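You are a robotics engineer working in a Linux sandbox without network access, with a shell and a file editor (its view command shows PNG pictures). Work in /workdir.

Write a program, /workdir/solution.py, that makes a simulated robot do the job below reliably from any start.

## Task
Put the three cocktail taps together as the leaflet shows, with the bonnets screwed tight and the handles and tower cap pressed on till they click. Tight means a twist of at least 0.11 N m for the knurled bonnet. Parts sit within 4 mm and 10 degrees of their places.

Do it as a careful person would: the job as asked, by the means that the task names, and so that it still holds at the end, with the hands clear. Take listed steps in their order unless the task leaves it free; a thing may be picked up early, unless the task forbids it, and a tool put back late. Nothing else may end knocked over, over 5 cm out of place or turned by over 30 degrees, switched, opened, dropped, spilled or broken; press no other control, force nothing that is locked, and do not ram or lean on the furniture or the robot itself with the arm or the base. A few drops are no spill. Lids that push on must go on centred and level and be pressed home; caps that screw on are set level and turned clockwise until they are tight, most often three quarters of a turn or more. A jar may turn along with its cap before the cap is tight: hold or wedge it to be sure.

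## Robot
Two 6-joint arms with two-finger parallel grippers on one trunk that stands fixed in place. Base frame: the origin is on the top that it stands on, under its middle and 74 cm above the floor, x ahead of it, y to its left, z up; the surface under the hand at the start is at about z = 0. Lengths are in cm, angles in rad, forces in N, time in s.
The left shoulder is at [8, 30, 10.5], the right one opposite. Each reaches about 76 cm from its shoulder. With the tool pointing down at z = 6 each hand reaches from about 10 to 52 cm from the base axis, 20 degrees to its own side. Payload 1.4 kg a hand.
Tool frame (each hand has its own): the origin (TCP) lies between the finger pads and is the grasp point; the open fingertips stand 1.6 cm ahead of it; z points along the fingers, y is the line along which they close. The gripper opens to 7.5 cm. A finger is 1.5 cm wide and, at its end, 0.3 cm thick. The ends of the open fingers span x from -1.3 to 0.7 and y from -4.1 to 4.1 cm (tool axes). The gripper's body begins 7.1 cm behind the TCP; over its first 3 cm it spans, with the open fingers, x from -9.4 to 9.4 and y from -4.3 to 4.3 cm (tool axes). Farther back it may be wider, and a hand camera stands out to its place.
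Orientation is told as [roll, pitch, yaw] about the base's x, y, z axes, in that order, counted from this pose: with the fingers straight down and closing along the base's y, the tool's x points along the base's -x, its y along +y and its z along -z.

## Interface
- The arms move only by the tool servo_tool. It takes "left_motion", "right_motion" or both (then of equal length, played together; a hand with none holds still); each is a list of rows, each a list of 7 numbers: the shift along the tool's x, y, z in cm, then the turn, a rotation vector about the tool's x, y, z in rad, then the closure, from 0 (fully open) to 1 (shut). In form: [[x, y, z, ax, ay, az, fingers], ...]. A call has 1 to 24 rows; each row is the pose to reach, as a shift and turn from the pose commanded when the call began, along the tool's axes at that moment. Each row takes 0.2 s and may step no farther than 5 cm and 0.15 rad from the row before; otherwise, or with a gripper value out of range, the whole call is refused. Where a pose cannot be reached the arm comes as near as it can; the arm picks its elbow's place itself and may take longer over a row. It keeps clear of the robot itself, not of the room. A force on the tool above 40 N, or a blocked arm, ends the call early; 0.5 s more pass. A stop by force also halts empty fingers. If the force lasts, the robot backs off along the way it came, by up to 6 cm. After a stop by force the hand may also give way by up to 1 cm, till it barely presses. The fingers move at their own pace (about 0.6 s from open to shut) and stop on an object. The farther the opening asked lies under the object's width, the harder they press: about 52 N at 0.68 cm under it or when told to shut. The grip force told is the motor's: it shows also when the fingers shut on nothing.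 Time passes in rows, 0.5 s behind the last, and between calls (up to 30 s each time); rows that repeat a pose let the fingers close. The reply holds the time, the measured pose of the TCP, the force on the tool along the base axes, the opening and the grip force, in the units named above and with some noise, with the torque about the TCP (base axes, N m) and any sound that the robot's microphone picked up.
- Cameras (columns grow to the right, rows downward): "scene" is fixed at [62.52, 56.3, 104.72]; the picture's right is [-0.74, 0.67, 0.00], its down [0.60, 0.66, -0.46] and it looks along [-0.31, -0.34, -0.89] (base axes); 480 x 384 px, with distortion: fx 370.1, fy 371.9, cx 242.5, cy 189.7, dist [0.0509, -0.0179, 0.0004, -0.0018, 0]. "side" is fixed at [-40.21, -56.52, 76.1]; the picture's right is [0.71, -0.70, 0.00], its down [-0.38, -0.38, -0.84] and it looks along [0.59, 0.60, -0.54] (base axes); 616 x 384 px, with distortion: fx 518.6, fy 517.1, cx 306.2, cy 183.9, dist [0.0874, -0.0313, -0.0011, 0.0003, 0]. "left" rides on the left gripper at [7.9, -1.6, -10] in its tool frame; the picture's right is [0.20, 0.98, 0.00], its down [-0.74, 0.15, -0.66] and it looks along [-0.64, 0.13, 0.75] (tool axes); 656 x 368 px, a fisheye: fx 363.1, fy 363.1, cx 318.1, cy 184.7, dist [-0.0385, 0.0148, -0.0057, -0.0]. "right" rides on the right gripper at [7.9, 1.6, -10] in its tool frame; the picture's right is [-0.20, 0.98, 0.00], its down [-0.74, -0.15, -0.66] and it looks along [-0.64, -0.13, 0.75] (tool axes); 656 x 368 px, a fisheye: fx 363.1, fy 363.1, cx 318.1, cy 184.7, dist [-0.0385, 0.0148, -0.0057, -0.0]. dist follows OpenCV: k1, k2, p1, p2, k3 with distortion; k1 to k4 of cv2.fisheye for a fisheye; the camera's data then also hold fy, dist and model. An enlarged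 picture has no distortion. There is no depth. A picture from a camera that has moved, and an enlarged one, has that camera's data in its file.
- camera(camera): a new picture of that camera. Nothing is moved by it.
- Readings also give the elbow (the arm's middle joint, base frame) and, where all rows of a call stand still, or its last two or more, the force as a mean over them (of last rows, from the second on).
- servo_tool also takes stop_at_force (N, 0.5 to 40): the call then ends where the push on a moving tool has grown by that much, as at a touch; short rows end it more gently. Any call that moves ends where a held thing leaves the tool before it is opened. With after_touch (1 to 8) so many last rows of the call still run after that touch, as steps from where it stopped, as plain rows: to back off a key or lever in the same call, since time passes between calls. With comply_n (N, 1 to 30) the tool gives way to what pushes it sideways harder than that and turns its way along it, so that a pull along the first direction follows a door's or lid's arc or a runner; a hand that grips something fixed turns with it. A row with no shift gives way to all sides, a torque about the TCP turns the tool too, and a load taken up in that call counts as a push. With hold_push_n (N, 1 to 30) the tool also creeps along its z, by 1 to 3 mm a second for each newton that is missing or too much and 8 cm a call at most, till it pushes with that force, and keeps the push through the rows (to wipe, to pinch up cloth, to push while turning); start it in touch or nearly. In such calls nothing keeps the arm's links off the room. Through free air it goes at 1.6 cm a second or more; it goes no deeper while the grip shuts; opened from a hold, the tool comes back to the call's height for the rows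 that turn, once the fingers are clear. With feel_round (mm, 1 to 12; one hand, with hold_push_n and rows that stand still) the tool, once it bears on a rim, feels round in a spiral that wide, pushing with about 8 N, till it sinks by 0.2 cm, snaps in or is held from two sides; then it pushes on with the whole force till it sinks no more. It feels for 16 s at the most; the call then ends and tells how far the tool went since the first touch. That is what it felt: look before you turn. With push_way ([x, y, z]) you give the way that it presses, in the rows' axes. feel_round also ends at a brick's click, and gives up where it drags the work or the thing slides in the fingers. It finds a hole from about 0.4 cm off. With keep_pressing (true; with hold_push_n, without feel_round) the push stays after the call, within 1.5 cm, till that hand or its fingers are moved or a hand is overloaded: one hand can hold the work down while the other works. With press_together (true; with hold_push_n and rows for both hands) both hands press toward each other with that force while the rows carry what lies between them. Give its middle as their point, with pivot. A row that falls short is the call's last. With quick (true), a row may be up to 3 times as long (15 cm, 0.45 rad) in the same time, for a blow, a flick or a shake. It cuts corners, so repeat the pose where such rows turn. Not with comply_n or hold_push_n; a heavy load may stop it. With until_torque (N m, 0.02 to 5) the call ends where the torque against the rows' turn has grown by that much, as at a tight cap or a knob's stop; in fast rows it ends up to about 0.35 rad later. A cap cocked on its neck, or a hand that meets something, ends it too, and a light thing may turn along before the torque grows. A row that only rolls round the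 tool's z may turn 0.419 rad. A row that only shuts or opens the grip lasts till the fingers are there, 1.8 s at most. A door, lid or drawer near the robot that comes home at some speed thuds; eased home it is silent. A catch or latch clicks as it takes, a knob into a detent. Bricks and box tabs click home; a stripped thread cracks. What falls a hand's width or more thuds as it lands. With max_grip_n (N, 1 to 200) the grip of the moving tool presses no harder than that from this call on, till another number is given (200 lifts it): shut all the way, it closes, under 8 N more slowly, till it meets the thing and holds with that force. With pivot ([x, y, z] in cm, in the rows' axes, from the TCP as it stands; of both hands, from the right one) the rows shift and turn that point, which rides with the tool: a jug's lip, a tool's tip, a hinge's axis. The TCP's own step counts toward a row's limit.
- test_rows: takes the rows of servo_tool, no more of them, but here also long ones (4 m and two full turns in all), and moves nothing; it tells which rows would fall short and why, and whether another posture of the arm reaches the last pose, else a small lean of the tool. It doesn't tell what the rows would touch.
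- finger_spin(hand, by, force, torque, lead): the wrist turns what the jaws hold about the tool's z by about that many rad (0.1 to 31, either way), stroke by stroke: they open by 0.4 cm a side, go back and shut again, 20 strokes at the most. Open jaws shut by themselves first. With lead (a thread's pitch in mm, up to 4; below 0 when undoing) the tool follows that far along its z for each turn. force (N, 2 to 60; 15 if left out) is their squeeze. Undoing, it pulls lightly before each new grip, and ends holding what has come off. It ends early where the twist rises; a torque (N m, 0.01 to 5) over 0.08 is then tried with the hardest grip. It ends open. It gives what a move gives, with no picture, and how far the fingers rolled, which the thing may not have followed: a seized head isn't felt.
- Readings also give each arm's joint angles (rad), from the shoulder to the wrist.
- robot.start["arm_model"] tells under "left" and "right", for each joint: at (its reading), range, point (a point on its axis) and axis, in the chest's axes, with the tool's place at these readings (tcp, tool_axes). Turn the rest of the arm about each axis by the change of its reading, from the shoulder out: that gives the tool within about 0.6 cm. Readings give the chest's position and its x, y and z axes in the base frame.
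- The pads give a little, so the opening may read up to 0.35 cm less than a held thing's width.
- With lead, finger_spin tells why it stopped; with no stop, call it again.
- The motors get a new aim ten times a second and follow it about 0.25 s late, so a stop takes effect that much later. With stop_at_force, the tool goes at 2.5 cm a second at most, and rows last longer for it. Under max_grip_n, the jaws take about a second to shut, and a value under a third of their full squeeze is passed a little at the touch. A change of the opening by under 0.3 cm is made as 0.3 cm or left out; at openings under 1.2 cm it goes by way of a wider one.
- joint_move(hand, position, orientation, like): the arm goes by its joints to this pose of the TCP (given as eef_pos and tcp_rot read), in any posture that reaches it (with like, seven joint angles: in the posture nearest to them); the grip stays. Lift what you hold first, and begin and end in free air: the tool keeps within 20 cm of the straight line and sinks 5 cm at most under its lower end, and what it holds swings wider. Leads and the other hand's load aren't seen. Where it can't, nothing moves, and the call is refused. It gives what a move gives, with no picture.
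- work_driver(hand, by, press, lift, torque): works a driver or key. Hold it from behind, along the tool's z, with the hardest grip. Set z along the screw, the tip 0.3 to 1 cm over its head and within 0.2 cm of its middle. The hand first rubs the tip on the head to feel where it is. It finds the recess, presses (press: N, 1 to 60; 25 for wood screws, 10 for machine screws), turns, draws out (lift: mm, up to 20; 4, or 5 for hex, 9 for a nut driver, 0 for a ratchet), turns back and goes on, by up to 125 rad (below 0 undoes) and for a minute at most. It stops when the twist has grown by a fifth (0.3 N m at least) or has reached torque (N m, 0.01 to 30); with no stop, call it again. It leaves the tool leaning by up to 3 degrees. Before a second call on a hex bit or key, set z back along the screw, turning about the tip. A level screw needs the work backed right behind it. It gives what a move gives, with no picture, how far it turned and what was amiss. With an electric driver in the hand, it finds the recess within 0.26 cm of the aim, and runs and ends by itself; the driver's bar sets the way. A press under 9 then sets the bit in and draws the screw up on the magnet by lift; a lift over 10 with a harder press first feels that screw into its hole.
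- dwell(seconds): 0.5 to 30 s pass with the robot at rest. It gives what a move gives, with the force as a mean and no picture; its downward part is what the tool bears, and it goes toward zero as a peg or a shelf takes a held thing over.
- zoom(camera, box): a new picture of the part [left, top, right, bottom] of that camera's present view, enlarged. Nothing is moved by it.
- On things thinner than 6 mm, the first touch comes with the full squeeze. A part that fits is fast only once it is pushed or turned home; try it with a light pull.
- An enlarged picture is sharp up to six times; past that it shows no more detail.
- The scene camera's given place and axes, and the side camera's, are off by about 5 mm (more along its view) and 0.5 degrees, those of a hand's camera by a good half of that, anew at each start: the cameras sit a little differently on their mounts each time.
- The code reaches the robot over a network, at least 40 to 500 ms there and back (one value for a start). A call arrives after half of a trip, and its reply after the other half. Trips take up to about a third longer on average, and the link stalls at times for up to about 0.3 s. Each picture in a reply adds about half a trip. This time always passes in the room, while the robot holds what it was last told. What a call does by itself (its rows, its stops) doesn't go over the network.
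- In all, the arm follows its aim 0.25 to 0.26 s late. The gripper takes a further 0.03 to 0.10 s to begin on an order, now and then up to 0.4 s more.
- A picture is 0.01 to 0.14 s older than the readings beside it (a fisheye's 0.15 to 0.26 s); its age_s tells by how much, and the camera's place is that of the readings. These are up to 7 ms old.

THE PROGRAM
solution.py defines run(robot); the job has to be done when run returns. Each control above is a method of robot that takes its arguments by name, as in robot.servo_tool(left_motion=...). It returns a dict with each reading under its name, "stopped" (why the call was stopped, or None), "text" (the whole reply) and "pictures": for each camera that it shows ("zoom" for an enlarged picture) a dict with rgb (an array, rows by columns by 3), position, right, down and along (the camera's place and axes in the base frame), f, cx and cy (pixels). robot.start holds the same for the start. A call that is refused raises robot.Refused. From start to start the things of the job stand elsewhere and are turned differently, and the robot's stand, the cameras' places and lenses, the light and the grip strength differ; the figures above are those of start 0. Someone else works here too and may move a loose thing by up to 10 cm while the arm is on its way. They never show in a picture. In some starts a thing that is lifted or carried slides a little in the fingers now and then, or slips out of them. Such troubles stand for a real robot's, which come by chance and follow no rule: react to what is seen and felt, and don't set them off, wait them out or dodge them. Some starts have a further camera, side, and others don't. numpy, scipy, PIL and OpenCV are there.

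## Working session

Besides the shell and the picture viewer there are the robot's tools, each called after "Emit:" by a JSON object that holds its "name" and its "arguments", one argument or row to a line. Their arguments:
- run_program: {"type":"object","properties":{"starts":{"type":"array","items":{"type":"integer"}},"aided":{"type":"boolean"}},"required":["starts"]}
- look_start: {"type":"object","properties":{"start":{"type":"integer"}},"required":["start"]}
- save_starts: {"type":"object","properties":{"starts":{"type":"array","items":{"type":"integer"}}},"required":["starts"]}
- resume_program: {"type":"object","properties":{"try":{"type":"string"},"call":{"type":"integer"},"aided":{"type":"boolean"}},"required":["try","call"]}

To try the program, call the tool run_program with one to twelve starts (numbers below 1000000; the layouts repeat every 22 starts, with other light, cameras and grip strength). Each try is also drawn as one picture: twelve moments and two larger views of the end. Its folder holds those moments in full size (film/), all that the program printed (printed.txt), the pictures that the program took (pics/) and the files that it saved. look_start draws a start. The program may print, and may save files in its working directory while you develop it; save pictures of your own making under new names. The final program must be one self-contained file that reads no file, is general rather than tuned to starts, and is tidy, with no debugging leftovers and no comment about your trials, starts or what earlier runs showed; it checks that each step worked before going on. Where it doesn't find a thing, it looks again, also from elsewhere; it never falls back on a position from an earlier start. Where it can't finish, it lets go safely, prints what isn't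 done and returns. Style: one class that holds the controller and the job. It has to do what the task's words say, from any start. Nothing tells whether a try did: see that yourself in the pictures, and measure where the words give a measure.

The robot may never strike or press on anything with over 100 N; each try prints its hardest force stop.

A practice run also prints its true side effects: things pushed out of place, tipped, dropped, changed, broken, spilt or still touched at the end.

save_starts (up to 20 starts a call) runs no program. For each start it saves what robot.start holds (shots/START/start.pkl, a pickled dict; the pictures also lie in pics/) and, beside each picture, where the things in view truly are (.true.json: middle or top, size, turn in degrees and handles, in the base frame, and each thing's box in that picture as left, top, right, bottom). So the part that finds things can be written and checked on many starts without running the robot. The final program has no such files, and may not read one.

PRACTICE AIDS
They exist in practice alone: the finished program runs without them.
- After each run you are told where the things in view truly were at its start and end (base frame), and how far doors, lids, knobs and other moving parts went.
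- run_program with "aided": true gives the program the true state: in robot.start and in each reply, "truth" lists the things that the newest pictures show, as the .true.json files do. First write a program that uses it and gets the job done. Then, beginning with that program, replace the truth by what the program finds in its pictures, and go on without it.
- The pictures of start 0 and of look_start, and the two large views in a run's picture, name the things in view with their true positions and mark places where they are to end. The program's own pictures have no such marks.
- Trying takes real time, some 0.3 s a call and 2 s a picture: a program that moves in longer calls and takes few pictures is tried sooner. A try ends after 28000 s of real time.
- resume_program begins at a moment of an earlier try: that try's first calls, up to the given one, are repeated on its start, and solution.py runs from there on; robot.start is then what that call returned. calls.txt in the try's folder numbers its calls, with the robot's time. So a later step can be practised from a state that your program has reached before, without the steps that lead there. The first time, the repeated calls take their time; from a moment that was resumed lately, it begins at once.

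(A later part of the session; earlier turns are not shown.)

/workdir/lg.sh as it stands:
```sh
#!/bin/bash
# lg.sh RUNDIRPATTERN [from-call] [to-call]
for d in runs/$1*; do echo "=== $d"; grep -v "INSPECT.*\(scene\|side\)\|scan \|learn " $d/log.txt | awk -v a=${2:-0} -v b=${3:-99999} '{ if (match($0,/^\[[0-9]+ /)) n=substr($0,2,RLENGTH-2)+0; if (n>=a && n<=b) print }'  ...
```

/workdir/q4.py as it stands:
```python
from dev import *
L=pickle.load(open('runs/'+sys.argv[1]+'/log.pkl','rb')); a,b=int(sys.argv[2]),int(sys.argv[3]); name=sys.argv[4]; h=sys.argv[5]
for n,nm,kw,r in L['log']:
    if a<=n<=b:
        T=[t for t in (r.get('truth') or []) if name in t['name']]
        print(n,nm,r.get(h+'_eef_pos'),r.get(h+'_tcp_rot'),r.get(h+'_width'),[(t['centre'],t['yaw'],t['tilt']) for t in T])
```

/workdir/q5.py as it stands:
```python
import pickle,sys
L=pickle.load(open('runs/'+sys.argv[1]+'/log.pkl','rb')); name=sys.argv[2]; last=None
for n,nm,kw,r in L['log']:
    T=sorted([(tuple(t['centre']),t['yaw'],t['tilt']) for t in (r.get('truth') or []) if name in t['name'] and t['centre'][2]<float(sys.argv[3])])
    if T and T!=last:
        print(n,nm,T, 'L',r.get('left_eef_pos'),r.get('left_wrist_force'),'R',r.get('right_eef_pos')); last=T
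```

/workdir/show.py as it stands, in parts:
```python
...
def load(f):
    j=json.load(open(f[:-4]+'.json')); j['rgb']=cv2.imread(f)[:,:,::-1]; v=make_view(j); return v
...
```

```bash
cd /workdir && W=200 ./lg.sh 046_start119 545 850 | head -330
```

```text
=== runs/046_start119
[549 1257s] approach off mm [-0.6 -0.5 -1.1] deg [0. -0.1 0.1] F [4.4, -1.4, 2.3] T [0.0, 0.01, 0.0] w 4.84 33.3
[550 1260s] low off mm [0.8 0.7 3.7] deg [0. -0. -0.1] F [3.5, -0.7, 4.3] T [0.0, 0.05, 0.1] w 4.84 33.7
[550 1260s] true [42.8, -4.6, 22.0] [18.7, 25.3] 178.0 2
[551 1260s] measure_grip match 0.85 188 moved mm [-0.9 -0.1 -0.2] deg [-0.1 1.8 -1. ]
[551 1260s] release off mm [0. 0.7 0.7] deg [-0.1 1.8 -1.1] F [3.5, -0.7, 4.3] T [0.0, 0.05, 0.1] w 4.84 33.7
[551 1260s] true [42.8, -4.6, 22.0] [18.7, 25.3] 178.0 2
[554 1264s] sight_place match 0.74 294 moved mm [-1.5 1.7 0.1] deg [-0. -0.1 0.1]
[555 1264s] sight_on_tower match 0.86 149 moved mm [0.7 0.4 0.1] deg [0.7 2.1 -0.1]
[555 1264s] SEEN green True [-4.84 -7.72 18.62] [0.7 2.1 -0.1] tilt 2.2 true [42.7, -4.6, 21.9] [18.6, 25.1] 179.0 3
[555 1264s] checkpoint done green 1616
[555 1264s] STEP lever [-10.03 7.8 17.8 ]
[555 1264s] fetch lever left tilt 55.0 w 0.8 [0. 0. 0.]
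[558 1273s] INSPECT lever left sure match 0.73 paint 0.0 share 0.75 own 0.64 n 176 at [4.3 -25.03 0.63] 34.03 tilt 0.1
[561 1279s] approach off mm [-0.3 0.3 -1. ] deg [0.1 0.2 0.1] F [-0.6, -1.3, 0.5] T [0.03, 0.02, 0.05] w 3.04 0.1
[563 1284s] lifted off mm [0. 0. 0.] deg [-0. 0. 0.] F [-0.3, -0.4, -2.1] T [-0.06, -0.01, -0.02] w 0.7 46.1
[563 1284s] carry lever 66 91 top 24.44 tilt 1.38 cpu 2.1
[565 1291s] measure_grip match 0.6 221 moved mm [-1.2 -1. 0.5] deg [2.3 -0.6 0.3]
[567 1294s] sight_place match 0.79 221 moved mm [0. 0.9 0.1] deg [0.3 -0.2 0.1]
[567 1294s] CROSS lever left hand [57.9 -0.72 22.42] z [0.4 0.68] true [58.2, 0.6, 22.4] [20.0, 24.7] -172.0 2
[572 1301s] approach off mm [0.4 0.5 3.7] deg [0.5 -0.5 -0. ] F [-4.1, 1.8, -3.0] T [-0.02, -0.04, 0.0] w 0.7 46.1
[573 1304s] low off mm [-0.3 0.2 2.9] deg [0.3 -0.3 0. ] F [2.1, -0.9, 6.7] T [0.08, 0.08, -0.01] w 0.7 46.4
[573 1304s] true [58.4, 0.7, 20.1] [17.8, 22.4] -172.0 2
[574 1304s] measure_grip match 0.74 48 moved mm [0.2 0.4 0. ] deg [-0.3 0.4 0.1]
[574 1304s] release off mm [-0.1 0.6 -0. ] deg [-0.1 0.2 0.1] F [2.1, -0.9, 6.7] T [0.08, 0.08, -0.01] w 0.7 46.4
[574 1304s] true [58.4, 0.7, 20.1] [17.8, 22.4] -172.0 2
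[577 1308s] sight_place match 0.78 249 moved mm [-1.2 -0.1 0.9] deg [0.1 -0. 0. ]
[578 1308s] sight_on_tower match 0.82 105 moved mm [0.3 0.2 0.3] deg [-0.6 0.5 -0. ]
[578 1308s] SEEN lever True [-10.02 7.79 17.83] [-0.2 0.8 60. ] tilt 0.78 true [58.3, 0.7, 20.1] [17.8, 22.4] -172.0 0
[578 1308s] checkpoint done lever 1661
[578 1308s] STEP bush [-10.03 7.8 19.4 ]
[578 1308s] fetch bush left tilt 30.0 w 1.9 [0. 0. 0.]
[581 1330s] INSPECT bush left sure match 0.75 paint 0.95 share 1.0 own 0.7 n 276 at [-29.35 -4.91 0.17] 80.0 tilt 0.43
[584 1336s] approach off mm [-0.5 -0.4 -0.6] deg [0.2 0. -0.1] F [0.2, 0.3, 1.7] T [-0.02, 0.05, 0.01] w 4.1 0.1
[586 1341s] lifted off mm [0. 0. 0.] deg [0. 0. -0.] F [0.7, 0.6, -1.8] T [-0.02, -0.03, -0.01] w 1.79 21.1
[586 1341s] carry bush 64 93 top 8.62 tilt 1.14 cpu 2.4
[588 1348s] measure_grip match 0.58 336 moved mm [1.7 0.7 -1.9] deg [-0. -0.8 0. ]
[592 1355s] approach off mm [0.3 0.3 -1. ] deg [0.2 -0.3 -0.1] F [0.1, -1.7, 0.0] T [0.02, 0.01, 0.0] w 1.79 21.4
[593 1357s] low off mm [0.5 0.8 2.2] deg [-0. 0. -0.1] F [-2.3, 1.8, 1.3] T [0.01, -0.05, 0.02] w 1.79 22.0
[593 1357s] true [33.0, -18.4, 1.9] [1.4, 2.4] 90.0 0
[593 1357s] release off mm [0.5 0.8 -0.3] deg [-0. 0. -0.1] F [-2.3, 1.8, 1.3] T [0.01, -0.05, 0.02] w 1.79 22.0
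[593 1357s] true [33.0, -18.4, 1.9] [1.4, 2.4] 90.0 0
[595 1360s] fetch bush left tilt 55.0 w 1.9 [0. 0. 0.]
[597 1378s] INSPECT bush left sure match 0.71 paint 0.55 share 0.64 own 0.5 n 163 at [9.66 -17.38 1.48] 24.03 tilt 1.0
[600 1384s] approach off mm [7. 3. 8.2] deg [1. -2.6 0.3] F [0.3, -0.4, 4.1] T [-0.04, 0.06, 0.0] w 4.1 0.2
[601 1388s] > {'max_grip_n': 25} ['stopped in row 3 (left hand): the held thing left the tool; the commanded pose is now the measured one']
[601 1388s] SETBACK the fingers closed on 0.0 cm, not on 1.9 cm true [33.9, -18.0, 1.9] [1.4, 2.4] 92.0 0
[601 1388s] checkpoint setback 1755
[603 1391s] FIND bush
[608 1406s] INSPECT bush right sure match 0.71 paint 1.0 share 1.0 own 0.65 n 270 at [8.93 -16.78 1.63] 24.03 tilt 0.53
[608 1406s] FOUND bush 12 [33.33 -19.44 2.13] tilt 0.53 true [33.9, -18.0, 1.9] [1.4, 2.4] 92.0 0
[608 1406s] fetch bush left tilt 55.0 w 1.9 [0. 0. 0.]
[612 1431s] INSPECT bush left sure match 0.7 paint 0.76 share 0.68 own 0.54 n 183 at [8.52 -17.04 1.57] 34.03 tilt 0.39
[617 1440s] approach off mm [0. 0. -1.4] deg [-0.1 0.2 -0.1] F [0.1, 0.9, 1.8] T [0.03, 0.04, 0.0] w 4.1 0.1
[619 1445s] lifted off mm [0. 0. 0.] deg [0. 0. 0.] F [-0.9, -0.2, -1.7] T [-0.03, -0.04, -0.01] w 1.68 21.4
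[619 1445s] carry bush 53 62 top 28.03 tilt 3.12 cpu 2.0
[621 1451s] measure_grip match 0.78 323 moved mm [3.2 5.1 -0.6] deg [0.5 -0.3 -0.1]
[622 1451s] measure_grip match 0.78 337 moved mm [-0. -0. 0.] deg [0. 0. 0.]
[624 1454s] sight_place match 0.79 247 moved mm [-0.7 0.6 0.7] deg [0.4 -0.1 0.2]
[624 1454s] CROSS bush left hand [57.78 -0.52 23.21] z [0.4 0.69] true [58.1, 0.8, 23.2] [22.6, 23.7] 126.0 2
[629 1461s] approach off mm [0.7 0.7 4.2] deg [0.6 -0.3 0. ] F [-4.5, 2.1, -4.4] T [-0.05, -0.03, -0.02] w 1.68 20.8
[630 1466s] low off mm [0.1 0.6 1.9] deg [0.3 -0.2 0.1] F [2.4, -1.6, 5.1] T [0.03, 0.04, 0.04] w 1.68 20.6
[630 1466s] true [58.4, 0.7, 19.9] [19.4, 20.4] 126.0 0
[631 1466s] measure_grip match 0.77 228 moved mm [-0. -0.1 0. ] deg [-0. 0. 0.]
[631 1466s] release off mm [0.1 0.5 -1.1] deg [0.3 -0.1 0.1] F [2.4, -1.6, 5.1] T [0.03, 0.04, 0.04] w 1.68 20.6
[631 1466s] true [58.4, 0.7, 19.9] [19.4, 20.4] 126.0 0
[634 1469s] sight_place match 0.77 308 moved mm [-1.1 0.1 0.2] deg [0. -0. 0.]
[635 1469s] sight_on_tower match 0.65 188 moved mm [-0.2 0. 0.2] deg [-0.2 0.3 -0. ]
[635 1469s] SEEN bush True [-10.06 7.8 19.42] [-0. 0.3 60. ] tilt 0.32 true [58.3, 0.7, 19.9] [19.4, 20.4] 126.0 0
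[635 1469s] checkpoint done bush 1847
[635 1469s] STEP bonnet [-10.03 7.8 19.1 ]
[635 1469s] fetch bonnet left tilt 30.0 w 2.9 [0. 0. 0.]
[638 1494s] INSPECT bonnet left sure match 0.69 paint 1.0 share 1.0 own 0.67 n 294 at [-7.36 -29.06 0.16] 20.0 tilt 0.49
[643 1502s] approach off mm [0.2 0.6 -0.9] deg [0.1 -0.1 0.1] F [0.8, -2.8, 1.3] T [0.09, 0.0, 0.04] w 5.07 0.0
[645 1508s] lifted off mm [0. 0. 0.] deg [-0. 0. 0.] F [0.1, -0.1, -2.1] T [-0.02, -0.02, 0.01] w 2.81 32.8
[645 1508s] carry bonnet 67 67 top 8.64 tilt 0.95 cpu 1.0
[647 1511s] measure_grip match 0.55 379 moved mm [2. 1. -0.7] deg [0.6 -0.4 0.2]
[650 1517s] approach off mm [-0.5 -0.1 0.6] deg [-0.1 -0.1 -0.2] F [1.4, -3.0, 0.1] T [0.04, 0.06, 0.03] w 2.81 33.7
[651 1519s] > {'stop_at_force': 8} ['stopped in row 4 (left hand): FORCE']
[651 1519s] low off mm [1.5 -0.3 3. ] deg [0.2 -0.2 -0.2] F [-0.6, -1.2, 0.8] T [-0.02, 0.02, 0.01] w 2.81 33.5
[651 1519s] true [33.0, -18.4, 2.5] [1.4, 3.7] -180.0 1
[651 1519s] release off mm [1.5 -0.3 0.5] deg [0.2 -0.2 -0.2] F [-0.6, -1.2, 0.8] T [-0.02, 0.02, 0.01] w 2.81 33.5
[651 1519s] true [33.0, -18.4, 2.5] [1.4, 3.7] -180.0 1
[653 1522s] fetch bonnet left tilt 56.0 w 2.9 [0. 0. 0.]
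[655 1536s] INSPECT bonnet left sure match 0.61 paint 1.0 share 0.77 own 0.48 n 221 at [9.33 -17.68 1.55] 24.03 tilt 0.5
[660 1544s] approach off mm [0.6 -0. -0.8] deg [-0.1 -0.2 0. ] F [-1.7, 1.0, 0.6] T [0.01, 0.01, -0.04] w 5.11 0.1
[662 1550s] lifted off mm [0. 0. 0.] deg [-0. -0. -0.] F [-0.2, 0.1, -2.2] T [-0.07, 0.0, -0.02] w 2.77 33.4
[662 1550s] carry bonnet 52 63 top 28.27 tilt 3.88 cpu 2.7
[664 1557s] measure_grip match 0.55 381 moved mm [0.3 1.1 0.5] deg [4.1 -1.6 0.3]
[666 1559s] sight_place match 0.77 247 moved mm [1. 3. 8.] deg [1. -0.3 0.1]
[666 1559s] CROSS bonnet left hand [57.77 -0.45 23.25] z [0.4 0.67] true [57.9, 0.8, 23.7] [22.5, 24.9] -129.0 4
[671 1566s] approach off mm [-0.6 -1.8 20.9] deg [0.5 -0.3 0.1] F [-2.4, 0.5, -1.8] T [0.0, 0.0, 0.01] w 2.77 33.5
[672 1571s] low off mm [-0. 0.3 -0.3] deg [-0.1 -0. 0. ] F [5.6, -2.9, 2.5] T [0.07, 0.07, 0.01] w 2.77 32.9
[672 1571s] true [58.5, 0.5, 20.5] [19.3, 21.7] -130.0 4
[673 1571s] measure_grip match 0.52 279 moved mm [0.2 0.4 -0.1] deg [-0.1 0.4 0.1]
[673 1571s] release off mm [0.3 0.7 -3.4] deg [-0.2 0.4 0.2] F [5.6, -2.9, 2.5] T [0.07, 0.07, 0.01] w 2.77 32.9
[673 1571s] true [58.5, 0.5, 20.5] [19.3, 21.7] -130.0 4
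[676 1575s] sight_place match 0.76 224 moved mm [-2.3 -2.3 -6.6] deg [-0.6 0.2 0.1]
[677 1575s] sight_on_tower match 0.59 209 moved mm [1.1 2.1 -0.8] deg [0.6 -0.3 -0. ]
[677 1575s] SEEN bonnet True [-9.91 8.02 19.02] [0.3 -0.6 60. ] tilt 0.64 true [58.3, 0.7, 20.2] [19.1, 21.3] -122.0 0
[679 1579s] sight_place match 0.77 265 moved mm [-0.3 -0.5 0.6] deg [0.5 -0.2 0.3]
[682 1585s] approach off mm [0.5 0.4 -0.8] deg [-0.1 -0.2 0.2] F [2.7, -1.2, 1.2] T [0.03, 0.01, 0.0] w 5.07 0.1
[684 1591s] stroke 7 (np.int64(6), False) [-0.05, 0.03, 0.07] true [58.3, 0.7, 20.1] [19.0, 21.2] -169.0 0
[688 1601s] stroke 7 (np.int64(6), False) [0.04, -0.02, 0.05] true [58.3, 0.7, 20.1] [19.0, 21.2] 146.0 0
[692 1612s] stroke 7 (np.int64(6), False) [-0.1, -0.09, 0.06] true [58.3, 0.7, 20.1] [19.0, 21.2] 100.0 0
[697 1623s] stroke 7 (np.int64(6), False) [-0.16, -0.08, 0.07] true [58.3, 0.7, 20.1] [19.0, 21.2] 55.0 0
[701 1632s] stroke 7 (np.int64(6), False) [-0.06, 0.02, 0.1] true [58.3, 0.7, 20.1] [19.0, 21.2] 9.0 0
[705 1642s] stroke 7 (np.int64(6), False) [-0.09, -0.15, 0.05] true [58.3, 0.7, 20.0] [18.9, 21.1] -36.0 0
[710 1653s] stroke 7 (np.int64(6), False) [0.02, -0.01, 0.06] true [58.3, 0.7, 20.0] [18.9, 21.1] -81.0 0
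[715 1665s] stroke 7 (np.int64(6), False) [-0.03, 0.01, 0.04] true [58.3, 0.7, 20.0] [18.9, 21.1] -126.0 0
[720 1676s] stroke 7 (np.int64(6), False) [-0.11, -0.13, 0.06] true [58.3, 0.7, 20.0] [18.9, 21.1] -171.0 0
[724 1685s] stroke 7 (np.int64(6), False) [-0.07, 0.07, 0.08] true [58.3, 0.7, 20.0] [18.9, 21.1] 144.0 0
[728 1696s] stroke 7 (np.int64(6), False) [-0.01, 0.04, 0.03] true [58.3, 0.7, 19.9] [18.8, 21.0] 99.0 0
[732 1707s] stroke 7 (np.int64(6), False) [-0.08, 0.01, 0.04] true [58.3, 0.7, 19.9] [18.8, 21.0] 55.0 0
[736 1717s] stroke 7 (np.int64(6), False) [0.01, 0.07, 0.07] true [58.3, 0.7, 19.9] [18.8, 21.0] 9.0 0
[741 1729s] stroke 7 (np.int64(6), False) [0.0, 0.1, 0.06] true [58.3, 0.7, 19.9] [18.8, 21.0] -36.0 0
[745 1739s] stroke 7 (np.int64(6), False) [-0.01, -0.03, 0.08] true [58.3, 0.7, 19.9] [18.8, 21.0] -81.0 0
[749 1750s] stroke 7 (np.int64(6), False) [-0.13, 0.01, 0.05] true [58.3, 0.7, 19.9] [18.7, 21.0] -126.0 0
[753 1759s] stroke 7 (np.int64(6), False) [0.01, -0.05, 0.05] true [58.3, 0.7, 19.8] [18.7, 20.9] -172.0 0
[757 1769s] stroke 7 (np.int64(6), False) [-0.07, 0.03, 0.06] true [58.3, 0.7, 19.8] [18.7, 20.9] 143.0 0
[761 1779s] stroke 7 (np.int64(6), False) [-0.13, -0.05, 0.11] true [58.3, 0.7, 19.8] [18.7, 20.9] 98.0 0
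[765 1789s] stroke 7 (np.int64(6), False) [-0.02, -0.09, 0.08] true [58.3, 0.7, 19.8] [18.7, 20.9] 53.0 0
[770 1800s] stroke 7 (np.int64(6), False) [0.09, 0.03, 0.07] true [58.3, 0.7, 19.8] [18.7, 20.9] 8.0 0
[774 1811s] stroke 7 (np.int64(6), False) [0.07, 0.04, 0.06] true [58.3, 0.7, 19.7] [18.6, 20.8] -38.0 0
[779 1822s] stroke 7 (np.int64(6), False) [0.05, -0.02, 0.04] true [58.3, 0.7, 19.7] [18.6, 20.8] -82.0 0
[783 1833s] stroke 7 (np.int64(6), False) [-0.06, -0.02, 0.12] true [58.3, 0.7, 19.7] [18.6, 20.8] -111.0 0
[788 1844s] > {'hold_push_n': 3, 'until_torque': 0.15} ['stopped in row 4 (left hand): the torque grew by the amount asked; the commanded pose is now the measured one']
[789 1846s] stroke 7 (np.int64(1), True) [0.15, 0.05, 0.13] true [58.3, 0.7, 19.7] [18.6, 20.8] -113.0 0
[794 1855s] > {'hold_push_n': 3, 'until_torque': 0.15} ['stopped in row 7 (left hand): the torque grew by the amount asked; the commanded pose is now the measured one']
[795 1857s] stroke 7 (np.int64(4), True) [0.05, -0.01, 0.23] true [58.3, 0.7, 19.7] [18.6, 20.8] -122.0 0
[799 1865s] > {'hold_push_n': 3, 'until_torque': 0.15} ['stopped in row 3 (left hand): the torque grew by the amount asked; the commanded pose is now the measured one']
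[800 1867s] stroke 7 (np.int64(0), True) [0.02, -0.05, 0.14] true [58.3, 0.7, 19.7] [18.6, 20.8] -122.0 0
[804 1872s] sight_place match 0.74 278 moved mm [0.1 0.2 0.2] deg [0.1 -0.1 -0. ]
[805 1872s] sight_on_tower match 0.63 209 moved mm [0.1 1.7 -0.1] deg [-0.1 0.6 -0. ]
[805 1872s] SEEN bonnet True [-10.03 7.97 18.59] [-0.1 0.6 -0. ] tilt 0.61 true [58.3, 0.7, 19.7] [18.6, 20.8] -122.0 0
[805 1872s] checkpoint done bonnet 2244
[805 1872s] STEP handle [-10.03 7.8 20.9 ]
[805 1872s] fetch handle left tilt 65.0 w 2.36 [0. 0. 0.]
[808 1882s] INSPECT handle left sure match 0.79 paint 0.76 share 1.0 own 0.65 n 233 at [12.82 -33.26 1.74] 14.03 tilt 0.22
[811 1888s] approach off mm [0.1 0.1 0.3] deg [-0.1 0.1 0. ] F [0.4, 0.0, 1.2] T [0.03, -0.01, 0.06] w 4.72 0.2
[813 1893s] lifted off mm [0. 0. 0.] deg [0. -0. -0.] F [0.4, 0.3, -2.2] T [-0.06, -0.02, 0.05] w 2.26 56.1
[813 1893s] carry handle 64 76 top 27.8 tilt 2.1 cpu 2.4
[815 1901s] measure_grip match 0.78 276 moved mm [-0.1 0.1 -1. ] deg [1. -0.2 0.1]
[817 1904s] sight_place match 0.72 192 moved mm [-1.8 2.2 1. ] deg [0.5 0.2 -0.1]
[817 1904s] CROSS handle left hand [57.73 -0.7 26.85] z [0.45 0.77] true [31.0, -25.9, 5.5] [1.4, 9.6] 164.0 0
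[819 1907s] approach off mm [-0.1 -0.3 -0.2] deg [0.3 -0.2 -0.1] F [4.2, -2.5, 2.8] T [0.03, 0.06, 0.03] w 2.26 56.2
[820 1910s] low off mm [-0.1 0.2 3.6] deg [0.3 -0.2 0. ] F [2.5, -2.0, 4.1] T [0.08, 0.11, 0.03] w 2.26 55.7
[820 1910s] true [31.0, -25.9, 5.5] [1.4, 9.6] 164.0 0
[821 1910s] measure_grip match 0.78 277 moved mm [-0. 0. -0.] deg [-0. -0.1 -0. ]
[821 1910s] release off mm [-0.1 0.2 0.6] deg [0.2 -0.2 -0. ] F [2.5, -2.0, 4.1] T [0.08, 0.11, 0.03] w 2.26 55.7
[821 1910s] true [31.0, -25.9, 5.5] [1.4, 9.6] 164.0 0
[824 1914s] sight_place match 0.73 162 moved mm [0.3 -0.4 -0.4] deg [-0.2 0. 0.4]
[825 1914s] sight_on_tower match 0.81 206 moved mm [-0.2 0.3 1.4] deg [0.1 -0.2 0. ]
[825 1914s] SEEN handle True [-10.04 7.84 21.04] [-0. -0.2 60. ] tilt 0.23 true [31.0, -25.9, 5.5] [1.4, 9.6] 164.0 0
[825 1914s] prod left [-9.98 7.88 30.28] z [0.49 0.85 -0.17]
[828 1918s] sight_place match 0.82 22 moved mm [0. 0.6 0.3] deg [0. 0. -0.1]
[830 1923s] approach off mm [0.2 0.2 -0.4] deg [0. -0.1 -0.1] F [-0.2, -0.3, 0.9] T [0.04, 0.01, -0.03] w 0.0 43.7
[831 1924s] push [-10.68 6.64 29.77] [0.49 0.85 -0.18] [-0.3, 1.2, 4.2] true [31.0, -25.9, 5.5] [1.4, 9.6] 164.0 0
[832 1926s] push [-10.63 6.65 29.34] [0.49 0.85 -0.18] [0.8, -0.2, 11.1] true [31.0, -25.9, 5.5] [1.4, 9.6] 164.0 0
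[833 1927s] > {} ['heard: snap']
[833 1927s] push [-10.78 6.5 28.77] [0.49 0.85 -0.19] [-0.1, 0.3, 15.2] true [31.0, -25.9, 5.5] [1.4, 9.6] 164.0 0
[834 1930s] push [-10.69 6.62 30.21] [0.49 0.85 -0.17] [0.3, -1.1, 1.3] true [31.0, -25.9, 5.5] [1.4, 9.6] 164.0 0
[835 1932s] pressed true [31.0, -25.9, 5.5] [1.4, 9.6] 164.0 0
[835 1932s] checkpoint done handle 2302
[835 1932s] STEP lever [-10.03 0. 17.8 ]
[835 1932s] fetch lever left tilt 45.0 w 0.8 [0. 0. 0.]
[838 1940s] INSPECT lever left no match 0.2 paint 0.0 share 0.73 own 0.17 n 160 at [7.03 -17.23 0.26] 24.03 tilt 0.09
[838 1940s] SETBACK the lever is not where it was true [33.3, -16.3, 2.8] [0.4, 5.3] 153.0 21
[838 1940s] checkpoint setback 2310
[838 1940s] FIND lever
[842 1952s] INSPECT lever right no match 0.25 paint 0.0 share 0.84 own 0.25 n 198 at [7.45 -18.04 0.55] 24.03 tilt 0.25
[844 1957s] SCAN 844 right lever 3
[845 1957s] INSPECT lever right sure match 0.73 paint 0.0 share 0.85 own 0.72 n 176 at [3.02 -30.19 0.78] 0.0 tilt 0.46
[847 1969s] INSPECT lever right sure match 0.63 paint 0.0 share 0.85 own 0.6 n 211 at [2.73 -30.24 0.71] 0.0 tilt 0.95
[847 1969s] FOUND lever 31 [19.9 -13.24 3.01] tilt 0.95 true [20.3, -12.1, 2.8] [0.5, 5.1] 164.0 0
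[847 1969s] fetch lever left tilt 45.0 w 0.8 [0. 0. 0.]
[850 1980s] INSPECT lever left sure match 0.46 paint 0.0 share 0.57 own 0.16 n 124 at [2.84 -30.72 0.01] 74.03 tilt 0.28
```

```bash
cd /workdir && grep -n "def hand_balls" -A32 src/a_geom.py && grep -n "FINGER_BALLS\|LINK_BALLS" src/a_geom.py && python3 - <<'E'
import json
p=json.load(open('params.json'))
print({k:p[k] for k in p if k[0] in 'tab' and len(k)==3 and k[1].isdigit()})
print({k:p[k] for k in p if k.startswith('r') or k.startswith('l') or k.startswith('hold')})
E
python3 q4.py 046_start119 595 620 bush left; python3 q5.py 046_start119 lever 8 | head -30; python3 show.py r046_start119 c2 w640 597 612
```

```text
185:def hand_balls(hand, width):
186-    """Balls (x, y, z, radius) in the tool frame that make up the gripper."""
187-    finger = [(x, y, z, r) for xs, y, z, r in (
188-        ((0.3, -0.45), 0.15, 1.4, 0.2), ((0.2, -0.5, -1.2), 0.22, 0.6, 0.3), ((0.1, -1, -2.1), 0.35, -0.7, 0.42),
189-        ((-0.1, -1.7, -3.3), 0.75, -2.2, 0.7), ((-0.4, -2.3, -4.4), 1.25, -3.8, 1.0),
190-        ((-0.6, -3.2, -6, -8.5), 1.4, -5.5, 1.2)) for x in xs]
191-    s = -SIDE[hand]
192-    return np.array([(x, k * (y + width / 2), z, r) for k in (1, -1) for x, y, z, r in finger]
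193-                    + [(x, y, -7.4, 1.65) for x in (-8.4, -6.5, -4.5, -2.6, -0.7) for y in (-2.9, 0, 2.9)]
194-                    + [(-4.35, 0, z, 3.1) for z in (-10.5, -13, -15.5, -18)]
195-                    + [(x, s * x / 5, -12, 0.9) for x in (-0.5, 1.5, 3.5, 5.5)] + [(8.35, s * 1.6, -10.9, 1.7)])
196-
197-
198-FINGER_BALLS = 36
199-LINK_BALLS = {1: [(0, 0, z, 4.0) for z in (18, 22, 26)],
200-              2: [(-2, 0, z, 4.5) for z in (4, 9, 14, 19)],
201-              3: [(0, 0, 0, 3.6), (-4.5, 0, 2.5, 3.0), (-6.0, 0, WRIST, 3.4)]}
202-# The robot itself keeps these balls about its hand off these capsules (end, end, radius) about its stand.
203-GUARD = np.vstack([np.linspace((*a, r), (*b, r), 4) * [1, k, 1, 1] for k in (1, -1) for a, b, r in (
204-    ((0.1, 3.8, 1.2), (0.2, 6.0, -6.2), 1.05), ((-1.4, 3.4, -1.2), (-7.7, 5.3, -6.6), 1.85))]
205-    + [(9.0, y, z, 1.2) for y in (-1.9, 1.9) for z in (-8.4, -11.2)])
206-STAND = [((6.3, 22.3, 3.3), (6.3, 37.4, 3.3), 3.5), ((6, 30, 9), (6, 30, 10.3), 5.9), ((0, 0, 0), (0, 0, 1.3), 5.6),
207-         ((1.1, 0, 7), (-25, 0, 66), 2.0)]
208-
209-
210-def leeway(hand, q):
211-    """How much nearer to its stand the robot lets a hand come from each posture."""
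212-    tool = shift(6, 30 * SIDE[hand]) @ chain(q)[6]
213-    middles = GUARD[:, :3] @ np.swapaxes(tool[:, :3, :3], 1, 2) + tool[:, None, :3, 3]
214-    middles[..., 1] = np.abs(middles[..., 1])
215-    gaps = []
216-    for a, b, radius in STAND:
217-        along, off = np.subtract(b, a), middles - a
198:FINGER_BALLS = 36
199:LINK_BALLS = {1: [(0, 0, z, 4.0) for z in (18, 22, 26)],
{'t0x': 0.5417, 't0z': 1.5317999999999998, 'b0x': -0.633, 'b0z': 1.4764, 'a0x': 0.5823999999999999, 'a0y': 0.2748, 'a0z': 1.6021999999999998, 'a1x': 0.5969, 'a1y': 0.7706, 'a1z': -1.1898, 'a2x': 0.6053, 'a2y': 2.0352, 'a2z': -4.2201, 'b1x': -1.2809, 'b1y': -0.0145, 'b1z': 0.6727000000000001, 'b2x': -4.2947, 'b2y': 0.1674, 'b2z': -2.7293000000000003}
{'rx0': 7.5, 'rx1': 7.5, 'ry': 10.5, 'rx2': 7.5, 'rx3': 7.5, 'ry2': 10.5, 'holdz': 2.7, 'l0r': 0.55, 'l1r': 0.6549, 'l1z': 0.1, 'l2z': 1.1886, 'l2r': 0.4032, 'l3z': 1.5549, 'l4z': 4.4844, 'l3r': 0.2769, 'rima': 4.49, 'rimb': 11.99}
595 servo_tool [32.64, -16.91, 8.47] [-0.049, -0.586, -1.623] 4.1 [([33.1, -18.4, 1.9], 90.0, 0), ([19.5, 6.8, 0.5], -147.0, 0), ([26.5, -1.7, 0.5], -144.0, 0)]
596 servo_tool [30.77, -15.69, 8.06] [-0.124, -1.009, -1.07] 4.1 [([33.1, -18.4, 1.9], 90.0, 0), ([19.5, 6.8, 0.5], -147.0, 0), ([26.5, -1.7, 0.5], -144.0, 0)]
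597 zoom None None None [([33.1, -18.4, 1.9], 90.0, 0), ([19.5, 6.8, 0.5], -147.0, 0), ([26.5, -1.7, 0.5], -144.0, 0)]
598 servo_tool [31.91, -18.45, 6.45] [-0.133, -1.028, -1.056] 4.1 [([33.1, -18.4, 1.9], 90.0, 0), ([19.5, 6.8, 0.5], -147.0, 0), ([26.5, -1.7, 0.5], -144.0, 0)]
599 servo_tool [32.08, -18.9, 5.53] [-0.133, -1.049, -1.054] 4.1 [([33.1, -18.4, 1.9], 90.0, 0), ([19.5, 6.8, 0.5], -147.0, 0), ([26.5, -1.7, 0.5], -144.0, 0)]
600 servo_tool [32.28, -19.18, 5.26] [-0.146, -1.077, -1.037] 4.1 [([33.1, -18.3, 1.9], 90.0, 0), ([19.5, 6.8, 0.5], -147.0, 0), ([26.5, -1.7, 0.5], -144.0, 0)]
601 servo_tool [32.26, -19.54, 5.76] [-0.159, -1.095, -1.032] 0.0 [([33.9, -18.0, 1.9], 92.0, 0), ([19.5, 6.8, 0.5], -147.0, 0), ([26.5, -1.7, 0.5], -144.0, 0)]
602 servo_tool [32.26, -19.43, 5.63] [-0.159, -1.089, -1.032] 4.1 [([33.9, -18.0, 1.9], 92.0, 0), ([19.5, 6.8, 0.5], -147.0, 0), ([26.5, -1.7, 0.5], -144.0, 0)]
603 servo_tool [31.26, -17.05, 8.98] [-0.161, -1.084, -1.024] 4.1 [([33.9, -18.0, 1.9], 92.0, 0), ([19.5, 6.8, 0.5], -147.0, 0), ([26.5, -1.7, 0.5], -144.0, 0)]
604 servo_tool [34.7, 31.59, 25.21] [-0.058, -0.784, 0.105] 4.1 [([33.9, -18.0, 1.9], 92.0, 0), ([19.5, 6.8, 0.5], -147.0, 0), ([26.5, -1.7, 0.5], -144.0, 0)]
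605 servo_tool [24.29, 36.56, 24.49] [-0.002, -0.599, 0.342] 4.1 [([33.9, -18.0, 1.9], 92.0, 0), ([19.5, 6.8, 0.5], -147.0, 0), ([26.5, -1.7, 0.5], -144.0, 0)]
606 servo_tool [24.28, 36.56, 24.48] [-0.002, -0.599, 0.342] 4.1 [([33.9, -18.0, 1.9], 92.0, 0), ([19.5, 6.8, 0.5], -147.0, 0), ([26.5, -1.7, 0.5], -144.0, 0)]
607 servo_tool [24.28, 36.56, 24.47] [-0.002, -0.599, 0.342] 4.1 [([33.9, -18.0, 1.9], 92.0, 0), ([19.5, 6.8, 0.5], -147.0, 0), ([26.5, -1.7, 0.5], -144.0, 0)]
608 zoom None None None [([33.9, -18.0, 1.9], 92.0, 0), ([19.5, 6.8, 0.5], -147.0, 0), ([26.5, -1.7, 0.5], -144.0, 0)]
609 servo_tool [24.25, 36.56, 24.45] [0.0, -0.597, 0.342] 4.1 [([33.9, -18.0, 1.9], 92.0, 0), ([19.5, 6.8, 0.5], -147.0, 0), ([26.5, -1.7, 0.5], -144.0, 0)]
610 servo_tool [31.08, -15.75, 8.11] [-0.14, -1.007, -0.864] 4.1 [([33.9, -18.0, 1.9], 92.0, 0), ([19.5, 6.8, 0.5], -147.0, 0), ([26.5, -1.7, 0.5], -144.0, 0)]
611 servo_tool [31.07, -15.74, 8.13] [-0.141, -1.007, -0.864] 4.1 [([33.9, -18.0, 1.9], 92.0, 0), ([19.5, 6.8, 0.5], -147.0, 0), ([26.5, -1.7, 0.5], -144.0, 0)]
612 zoom None None None [([33.9, -18.0, 1.9], 92.0, 0), ([19.5, 6.8, 0.5], -147.0, 0), ([26.5, -1.7, 0.5], -144.0, 0)]
613 servo_tool [32.18, -17.51, 6.17] [-0.15, -1.009, -0.859] 4.1 [([33.9, -18.0, 1.9], 92.0, 0), ([19.5, 6.8, 0.5], -147.0, 0), ([26.5, -1.7, 0.5], -144.0, 0)]
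614 servo_tool [32.29, -17.72, 5.2] [-0.146, -1.014, -0.869] 4.1 [([33.9, -18.1, 1.9], 92.0, 0), ([19.5, 6.8, 0.5], -147.0, 0), ([26.5, -1.7, 0.5], -144.0, 0)]
615 servo_tool [32.28, -17.83, 4.74] [-0.152, -1.028, -0.866] 4.1 [([33.9, -18.4, 1.9], 91.0, 0), ([19.5, 6.8, 0.5], -147.0, 0), ([26.5, -1.7, 0.5], -144.0, 0)]
616 servo_tool [32.12, -17.53, 4.28] [-0.141, -1.0, -0.873] 4.1 [([33.9, -18.4, 1.9], 91.0, 0), ([19.5, 6.8, 0.5], -147.0, 0), ([26.5, -1.7, 0.5], -144.0, 0)]
617 servo_tool [32.18, -17.62, 4.27] [-0.143, -1.006, -0.871] 4.1 [([33.9, -18.4, 1.9], 91.0, 0), ([19.5, 6.8, 0.5], -147.0, 0), ([26.5, -1.7, 0.5], -144.0, 0)]
618 servo_tool [32.23, -17.61, 4.29] [-0.145, -1.007, -0.869] 1.68 [([34.0, -18.4, 1.9], 100.0, 0), ([19.5, 6.8, 0.5], -147.0, 0), ([26.5, -1.7, 0.5], -144.0, 0)]
619 servo_tool [32.16, -17.49, 8.17] [-0.14, -0.997, -0.873] 1.68 [([34.0, -18.2, 5.7], 100.0, 1), ([19.5, 6.8, 0.5], -147.0, 0), ([26.5, -1.7, 0.5], -144.0, 0)]
620 servo_tool [57.13, 1.03, 26.77] [-0.124, -1.009, -0.435] 1.68 [([58.8, 0.4, 24.6], 126.0, 0), ([19.5, 6.8, 0.5], -147.0, 0), ([26.5, -1.7, 0.5], -144.0, 0)]
1 servo_tool [((18.9, -11.7, 2.8), 164.0, 0), ((25.6, -13.6, 2.8), 164.0, 0), ((32.3, -15.6, 2.8), 164.0, 0)] L [24.1, 36.52, 24.11] [0.0, 1.0, -0.3] R [39.83, -29.8, 13.1]
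562 servo_tool [((18.9, -11.7, 2.8), 164.0, 0), ((25.6, -13.6, 2.8), 162.0, 0), ((32.3, -15.5, 2.8), 164.0, 0)] L [24.17, -13.67, 5.05] [-0.5, 0.0, -0.1] R [24.1, -36.65, 24.34]
563 servo_tool [((18.9, -11.7, 2.8), 164.0, 0), ((25.6, -13.5, 6.1), 162.0, 0), ((32.3, -15.5, 2.8), 164.0, 0)] L [24.12, -13.58, 8.46] [-0.3, -0.4, -2.1] R [24.1, -36.65, 24.34]
564 servo_tool [((18.9, -11.7, 2.8), 164.0, 0), ((32.3, -15.5, 2.8), 164.0, 0)] L [57.27, 1.07, 26.05] [-0.6, 0.0, 0.3] R [24.1, -36.65, 24.34]
591 servo_tool [((18.9, -11.7, 2.8), 164.0, 0), ((32.4, -15.5, 2.8), 164.0, 1)] L [32.33, -18.35, 4.39] [0.5, -0.4, 0.7] R [24.1, -36.65, 24.34]
592 servo_tool [((18.9, -11.7, 2.8), 164.0, 0), ((32.3, -15.5, 2.8), 164.0, 0)] L [32.39, -18.41, 4.53] [0.1, -1.7, 0.0] R [24.1, -36.65, 24.34]
594 servo_tool [((19.0, -11.7, 2.8), 164.0, 0), ((32.4, -15.6, 2.8), 164.0, 0)] L [32.36, -18.48, 4.24] [2.2, -3.7, 3.5] R [24.1, -36.65, 24.34]
600 servo_tool [((18.9, -11.6, 2.8), 164.0, 0), ((32.4, -15.5, 2.8), 164.0, 0)] L [32.28, -19.18, 5.26] [0.3, -0.4, 4.1] R [24.1, -36.65, 24.34]
601 servo_tool [((19.6, -11.8, 2.8), 166.0, 0), ((33.3, -15.2, 2.8), 162.0, 1)] L [32.26, -19.54, 5.76] [0.1, 0.0, 0.5] R [24.1, -36.65, 24.34]
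602 servo_tool [((19.6, -11.8, 2.8), 166.0, 0), ((33.3, -15.2, 2.8), 162.0, 0)] L [32.26, -19.43, 5.63] [-0.1, -1.0, 0.6] R [24.1, -36.65, 24.34]
614 servo_tool [((19.7, -11.8, 2.8), 166.0, 0), ((33.3, -15.3, 2.8), 162.0, 0)] L [32.29, -17.72, 5.2] [-1.0, 0.2, 2.0] R [23.93, -36.48, 24.19]
615 servo_tool [((19.8, -11.9, 2.8), 165.0, 0), ((33.4, -15.5, 2.8), 162.0, 0)] L [32.28, -17.83, 4.74] [0.0, 0.9, 2.4] R [23.93, -36.48, 24.19]
618 servo_tool [((19.8, -11.9, 2.8), 165.0, 0), ((32.9, -15.8, 2.8), 153.0, 21)] L [32.23, -17.61, 4.29] [1.3, -1.9, 2.4] R [23.93, -36.48, 24.2]
619 servo_tool [((19.8, -11.9, 2.8), 165.0, 0), ((32.9, -15.8, 2.8), 154.0, 21)] L [32.16, -17.49, 8.17] [-0.9, -0.2, -1.7] R [23.93, -36.48, 24.2]
661 servo_tool [((20.3, -12.1, 2.8), 164.0, 0), ((33.3, -16.3, 2.8), 153.0, 21)] L [31.78, -18.17, 5.05] [-1.1, 2.6, 0.2] R [23.97, -36.49, 24.24]
855 servo_tool [((20.6, -12.3, 2.9), 168.0, 1), ((33.6, -16.5, 2.8), 152.0, 20)] L [18.1, -12.94, 3.92] [-0.2, 1.9, -0.6] R [24.33, -36.64, 24.26]
856 servo_tool [((20.6, -12.3, 6.1), 168.0, 1), ((33.6, -16.5, 2.8), 152.0, 20)] L [18.21, -12.92, 7.24] [-0.2, 0.6, -1.3] R [24.33, -36.64, 24.26]
857 servo_tool [((33.6, -16.5, 2.8), 152.0, 20)] L [49.5, 0.9, 25.78] [0.3, -0.9, 1.0] R [24.33, -36.64, 24.26]
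859 servo_tool [((22.8, 1.1, 5.6), 133.0, 0), ((33.6, -16.5, 2.8), 152.0, 20)] L [20.88, 1.19, 7.13] [1.3, -2.1, 0.3] R [24.32, -36.64, 24.26]
860 servo_tool [((22.9, 0.7, 2.6), 134.0, 1), ((33.6, -16.5, 2.8), 152.0, 20)] L [20.87, 0.73, 4.12] [0.5, 1.2, 1.3] R [24.32, -36.64, 24.26]
861 servo_tool [((22.9, 0.6, 2.3), 134.0, 0), ((33.6, -16.5, 2.8), 152.0, 20)] L [20.89, 0.76, 4.06] [0.5, -0.6, 0.9] R [24.32, -36.64, 24.26]
```

View /workdir/view/a.png

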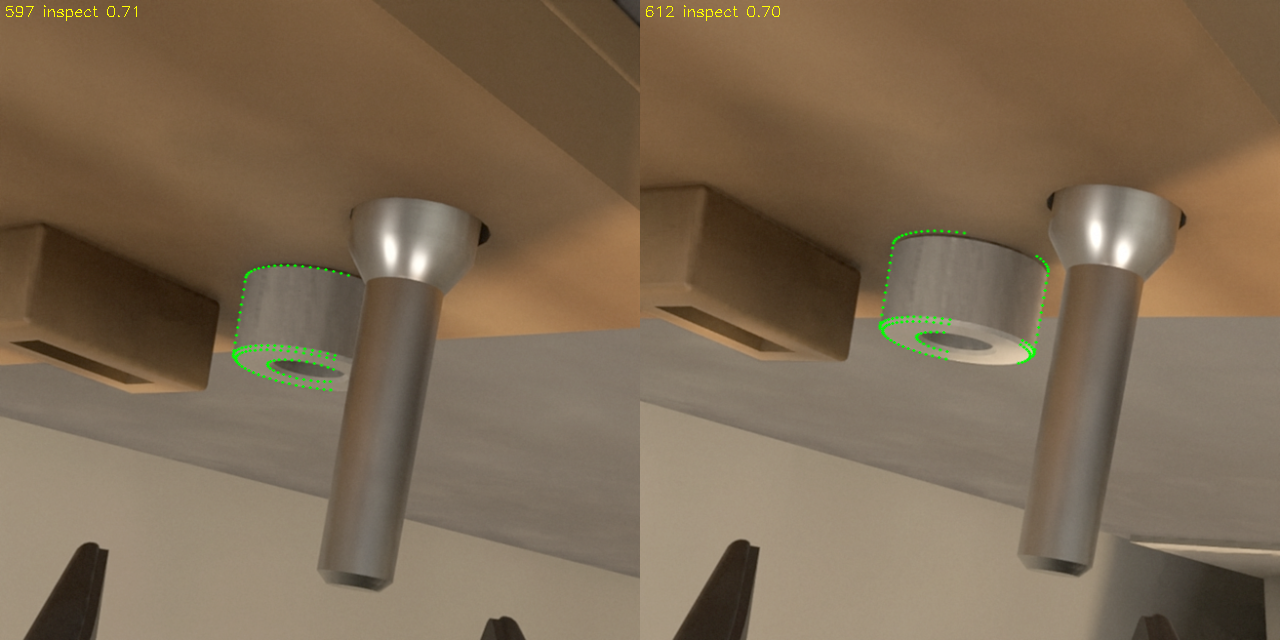

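```bash
cd /workdir && cat q2.py | head -40; cat q4.py; ls runs/046_start119 | head -60; ls runs | tail -8
```

```text
from study3 import *
import glob
def load(run,cp):
    C=load_class(); d=C.__new__(C); vars(d).update(pickle.load(open(f'runs/{run}/state_{cp}.pkl','rb'))); d.reply={'left_width':7.5,'right_width':7.5,'t':0}; return d
if __name__=='__main__':
  for run in ('044_start97','044_start82'):
    cp=max(int(l.split()[0][1:]) for l in open(f'runs/{run}/log.txt') if 'checkpoint done red' in l)
    d=load(run,cp); t=d.one('orange'); goal=STEPS[3][1][1]; H=PARTS['orange'].holds
    print(run,cp,t.pose[:3,3],heading(t.pose)/DEG,[ (k.kind,k.done) for k in d.things if k.kind in BADGES])
    for arm in d.arms:
        take=d.grips(arm,t,t.pose,H)[0]; put=d.grips(arm,t,goal,H,True)[0]; put2=d.grips(arm,t,goal@turn(2,np.pi),H,True)[0]
        for h,a,b,c in zip(H,take,put,put2):
            if max(a,b,c)>0: print(arm.name,h.width,round(np.arccos(-h.pose[2,2])/DEG),h.pose[:2,2].round(1),'take %.1f put %.1f putrev %.1f cost %.1f'%(a,b,c,h.cost))
    print(name(d.plan(t,goal)))
from dev import *
L=pickle.load(open('runs/'+sys.argv[1]+'/log.pkl','rb')); a,b=int(sys.argv[2]),int(sys.argv[3]); name=sys.argv[4]; h=sys.argv[5]
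for n,nm,kw,r in L['log']:
    if a<=n<=b:
        T=[t for t in (r.get('truth') or []) if name in t['name']]
        print(n,nm,r.get(h+'_eef_pos'),r.get(h+'_tcp_rot'),r.get(h+'_width'),[(t['centre'],t['yaw'],t['tilt']) for t in T])
calls.txt
film
film.png
log.pkl
log.txt
pics
printed.txt
solution.py
state_1063.pkl
state_1135.pkl
state_1287.pkl
state_1360.pkl
state_146.pkl
state_1508.pkl
state_1571.pkl
state_1729.pkl
state_1877.pkl
state_275.pkl
state_309.pkl
state_405.pkl
state_473.pkl
state_475.pkl
state_488.pkl
state_533.pkl
state_555.pkl
state_578.pkl
state_601.pkl
state_635.pkl
state_80.pkl
state_805.pkl
state_835.pkl
state_838.pkl
state_858.pkl
state_868.pkl
state_926.pkl
045_start112
045_start123
045_start20
045_start21
046_start104
046_start119
046_start131
046_start143
```

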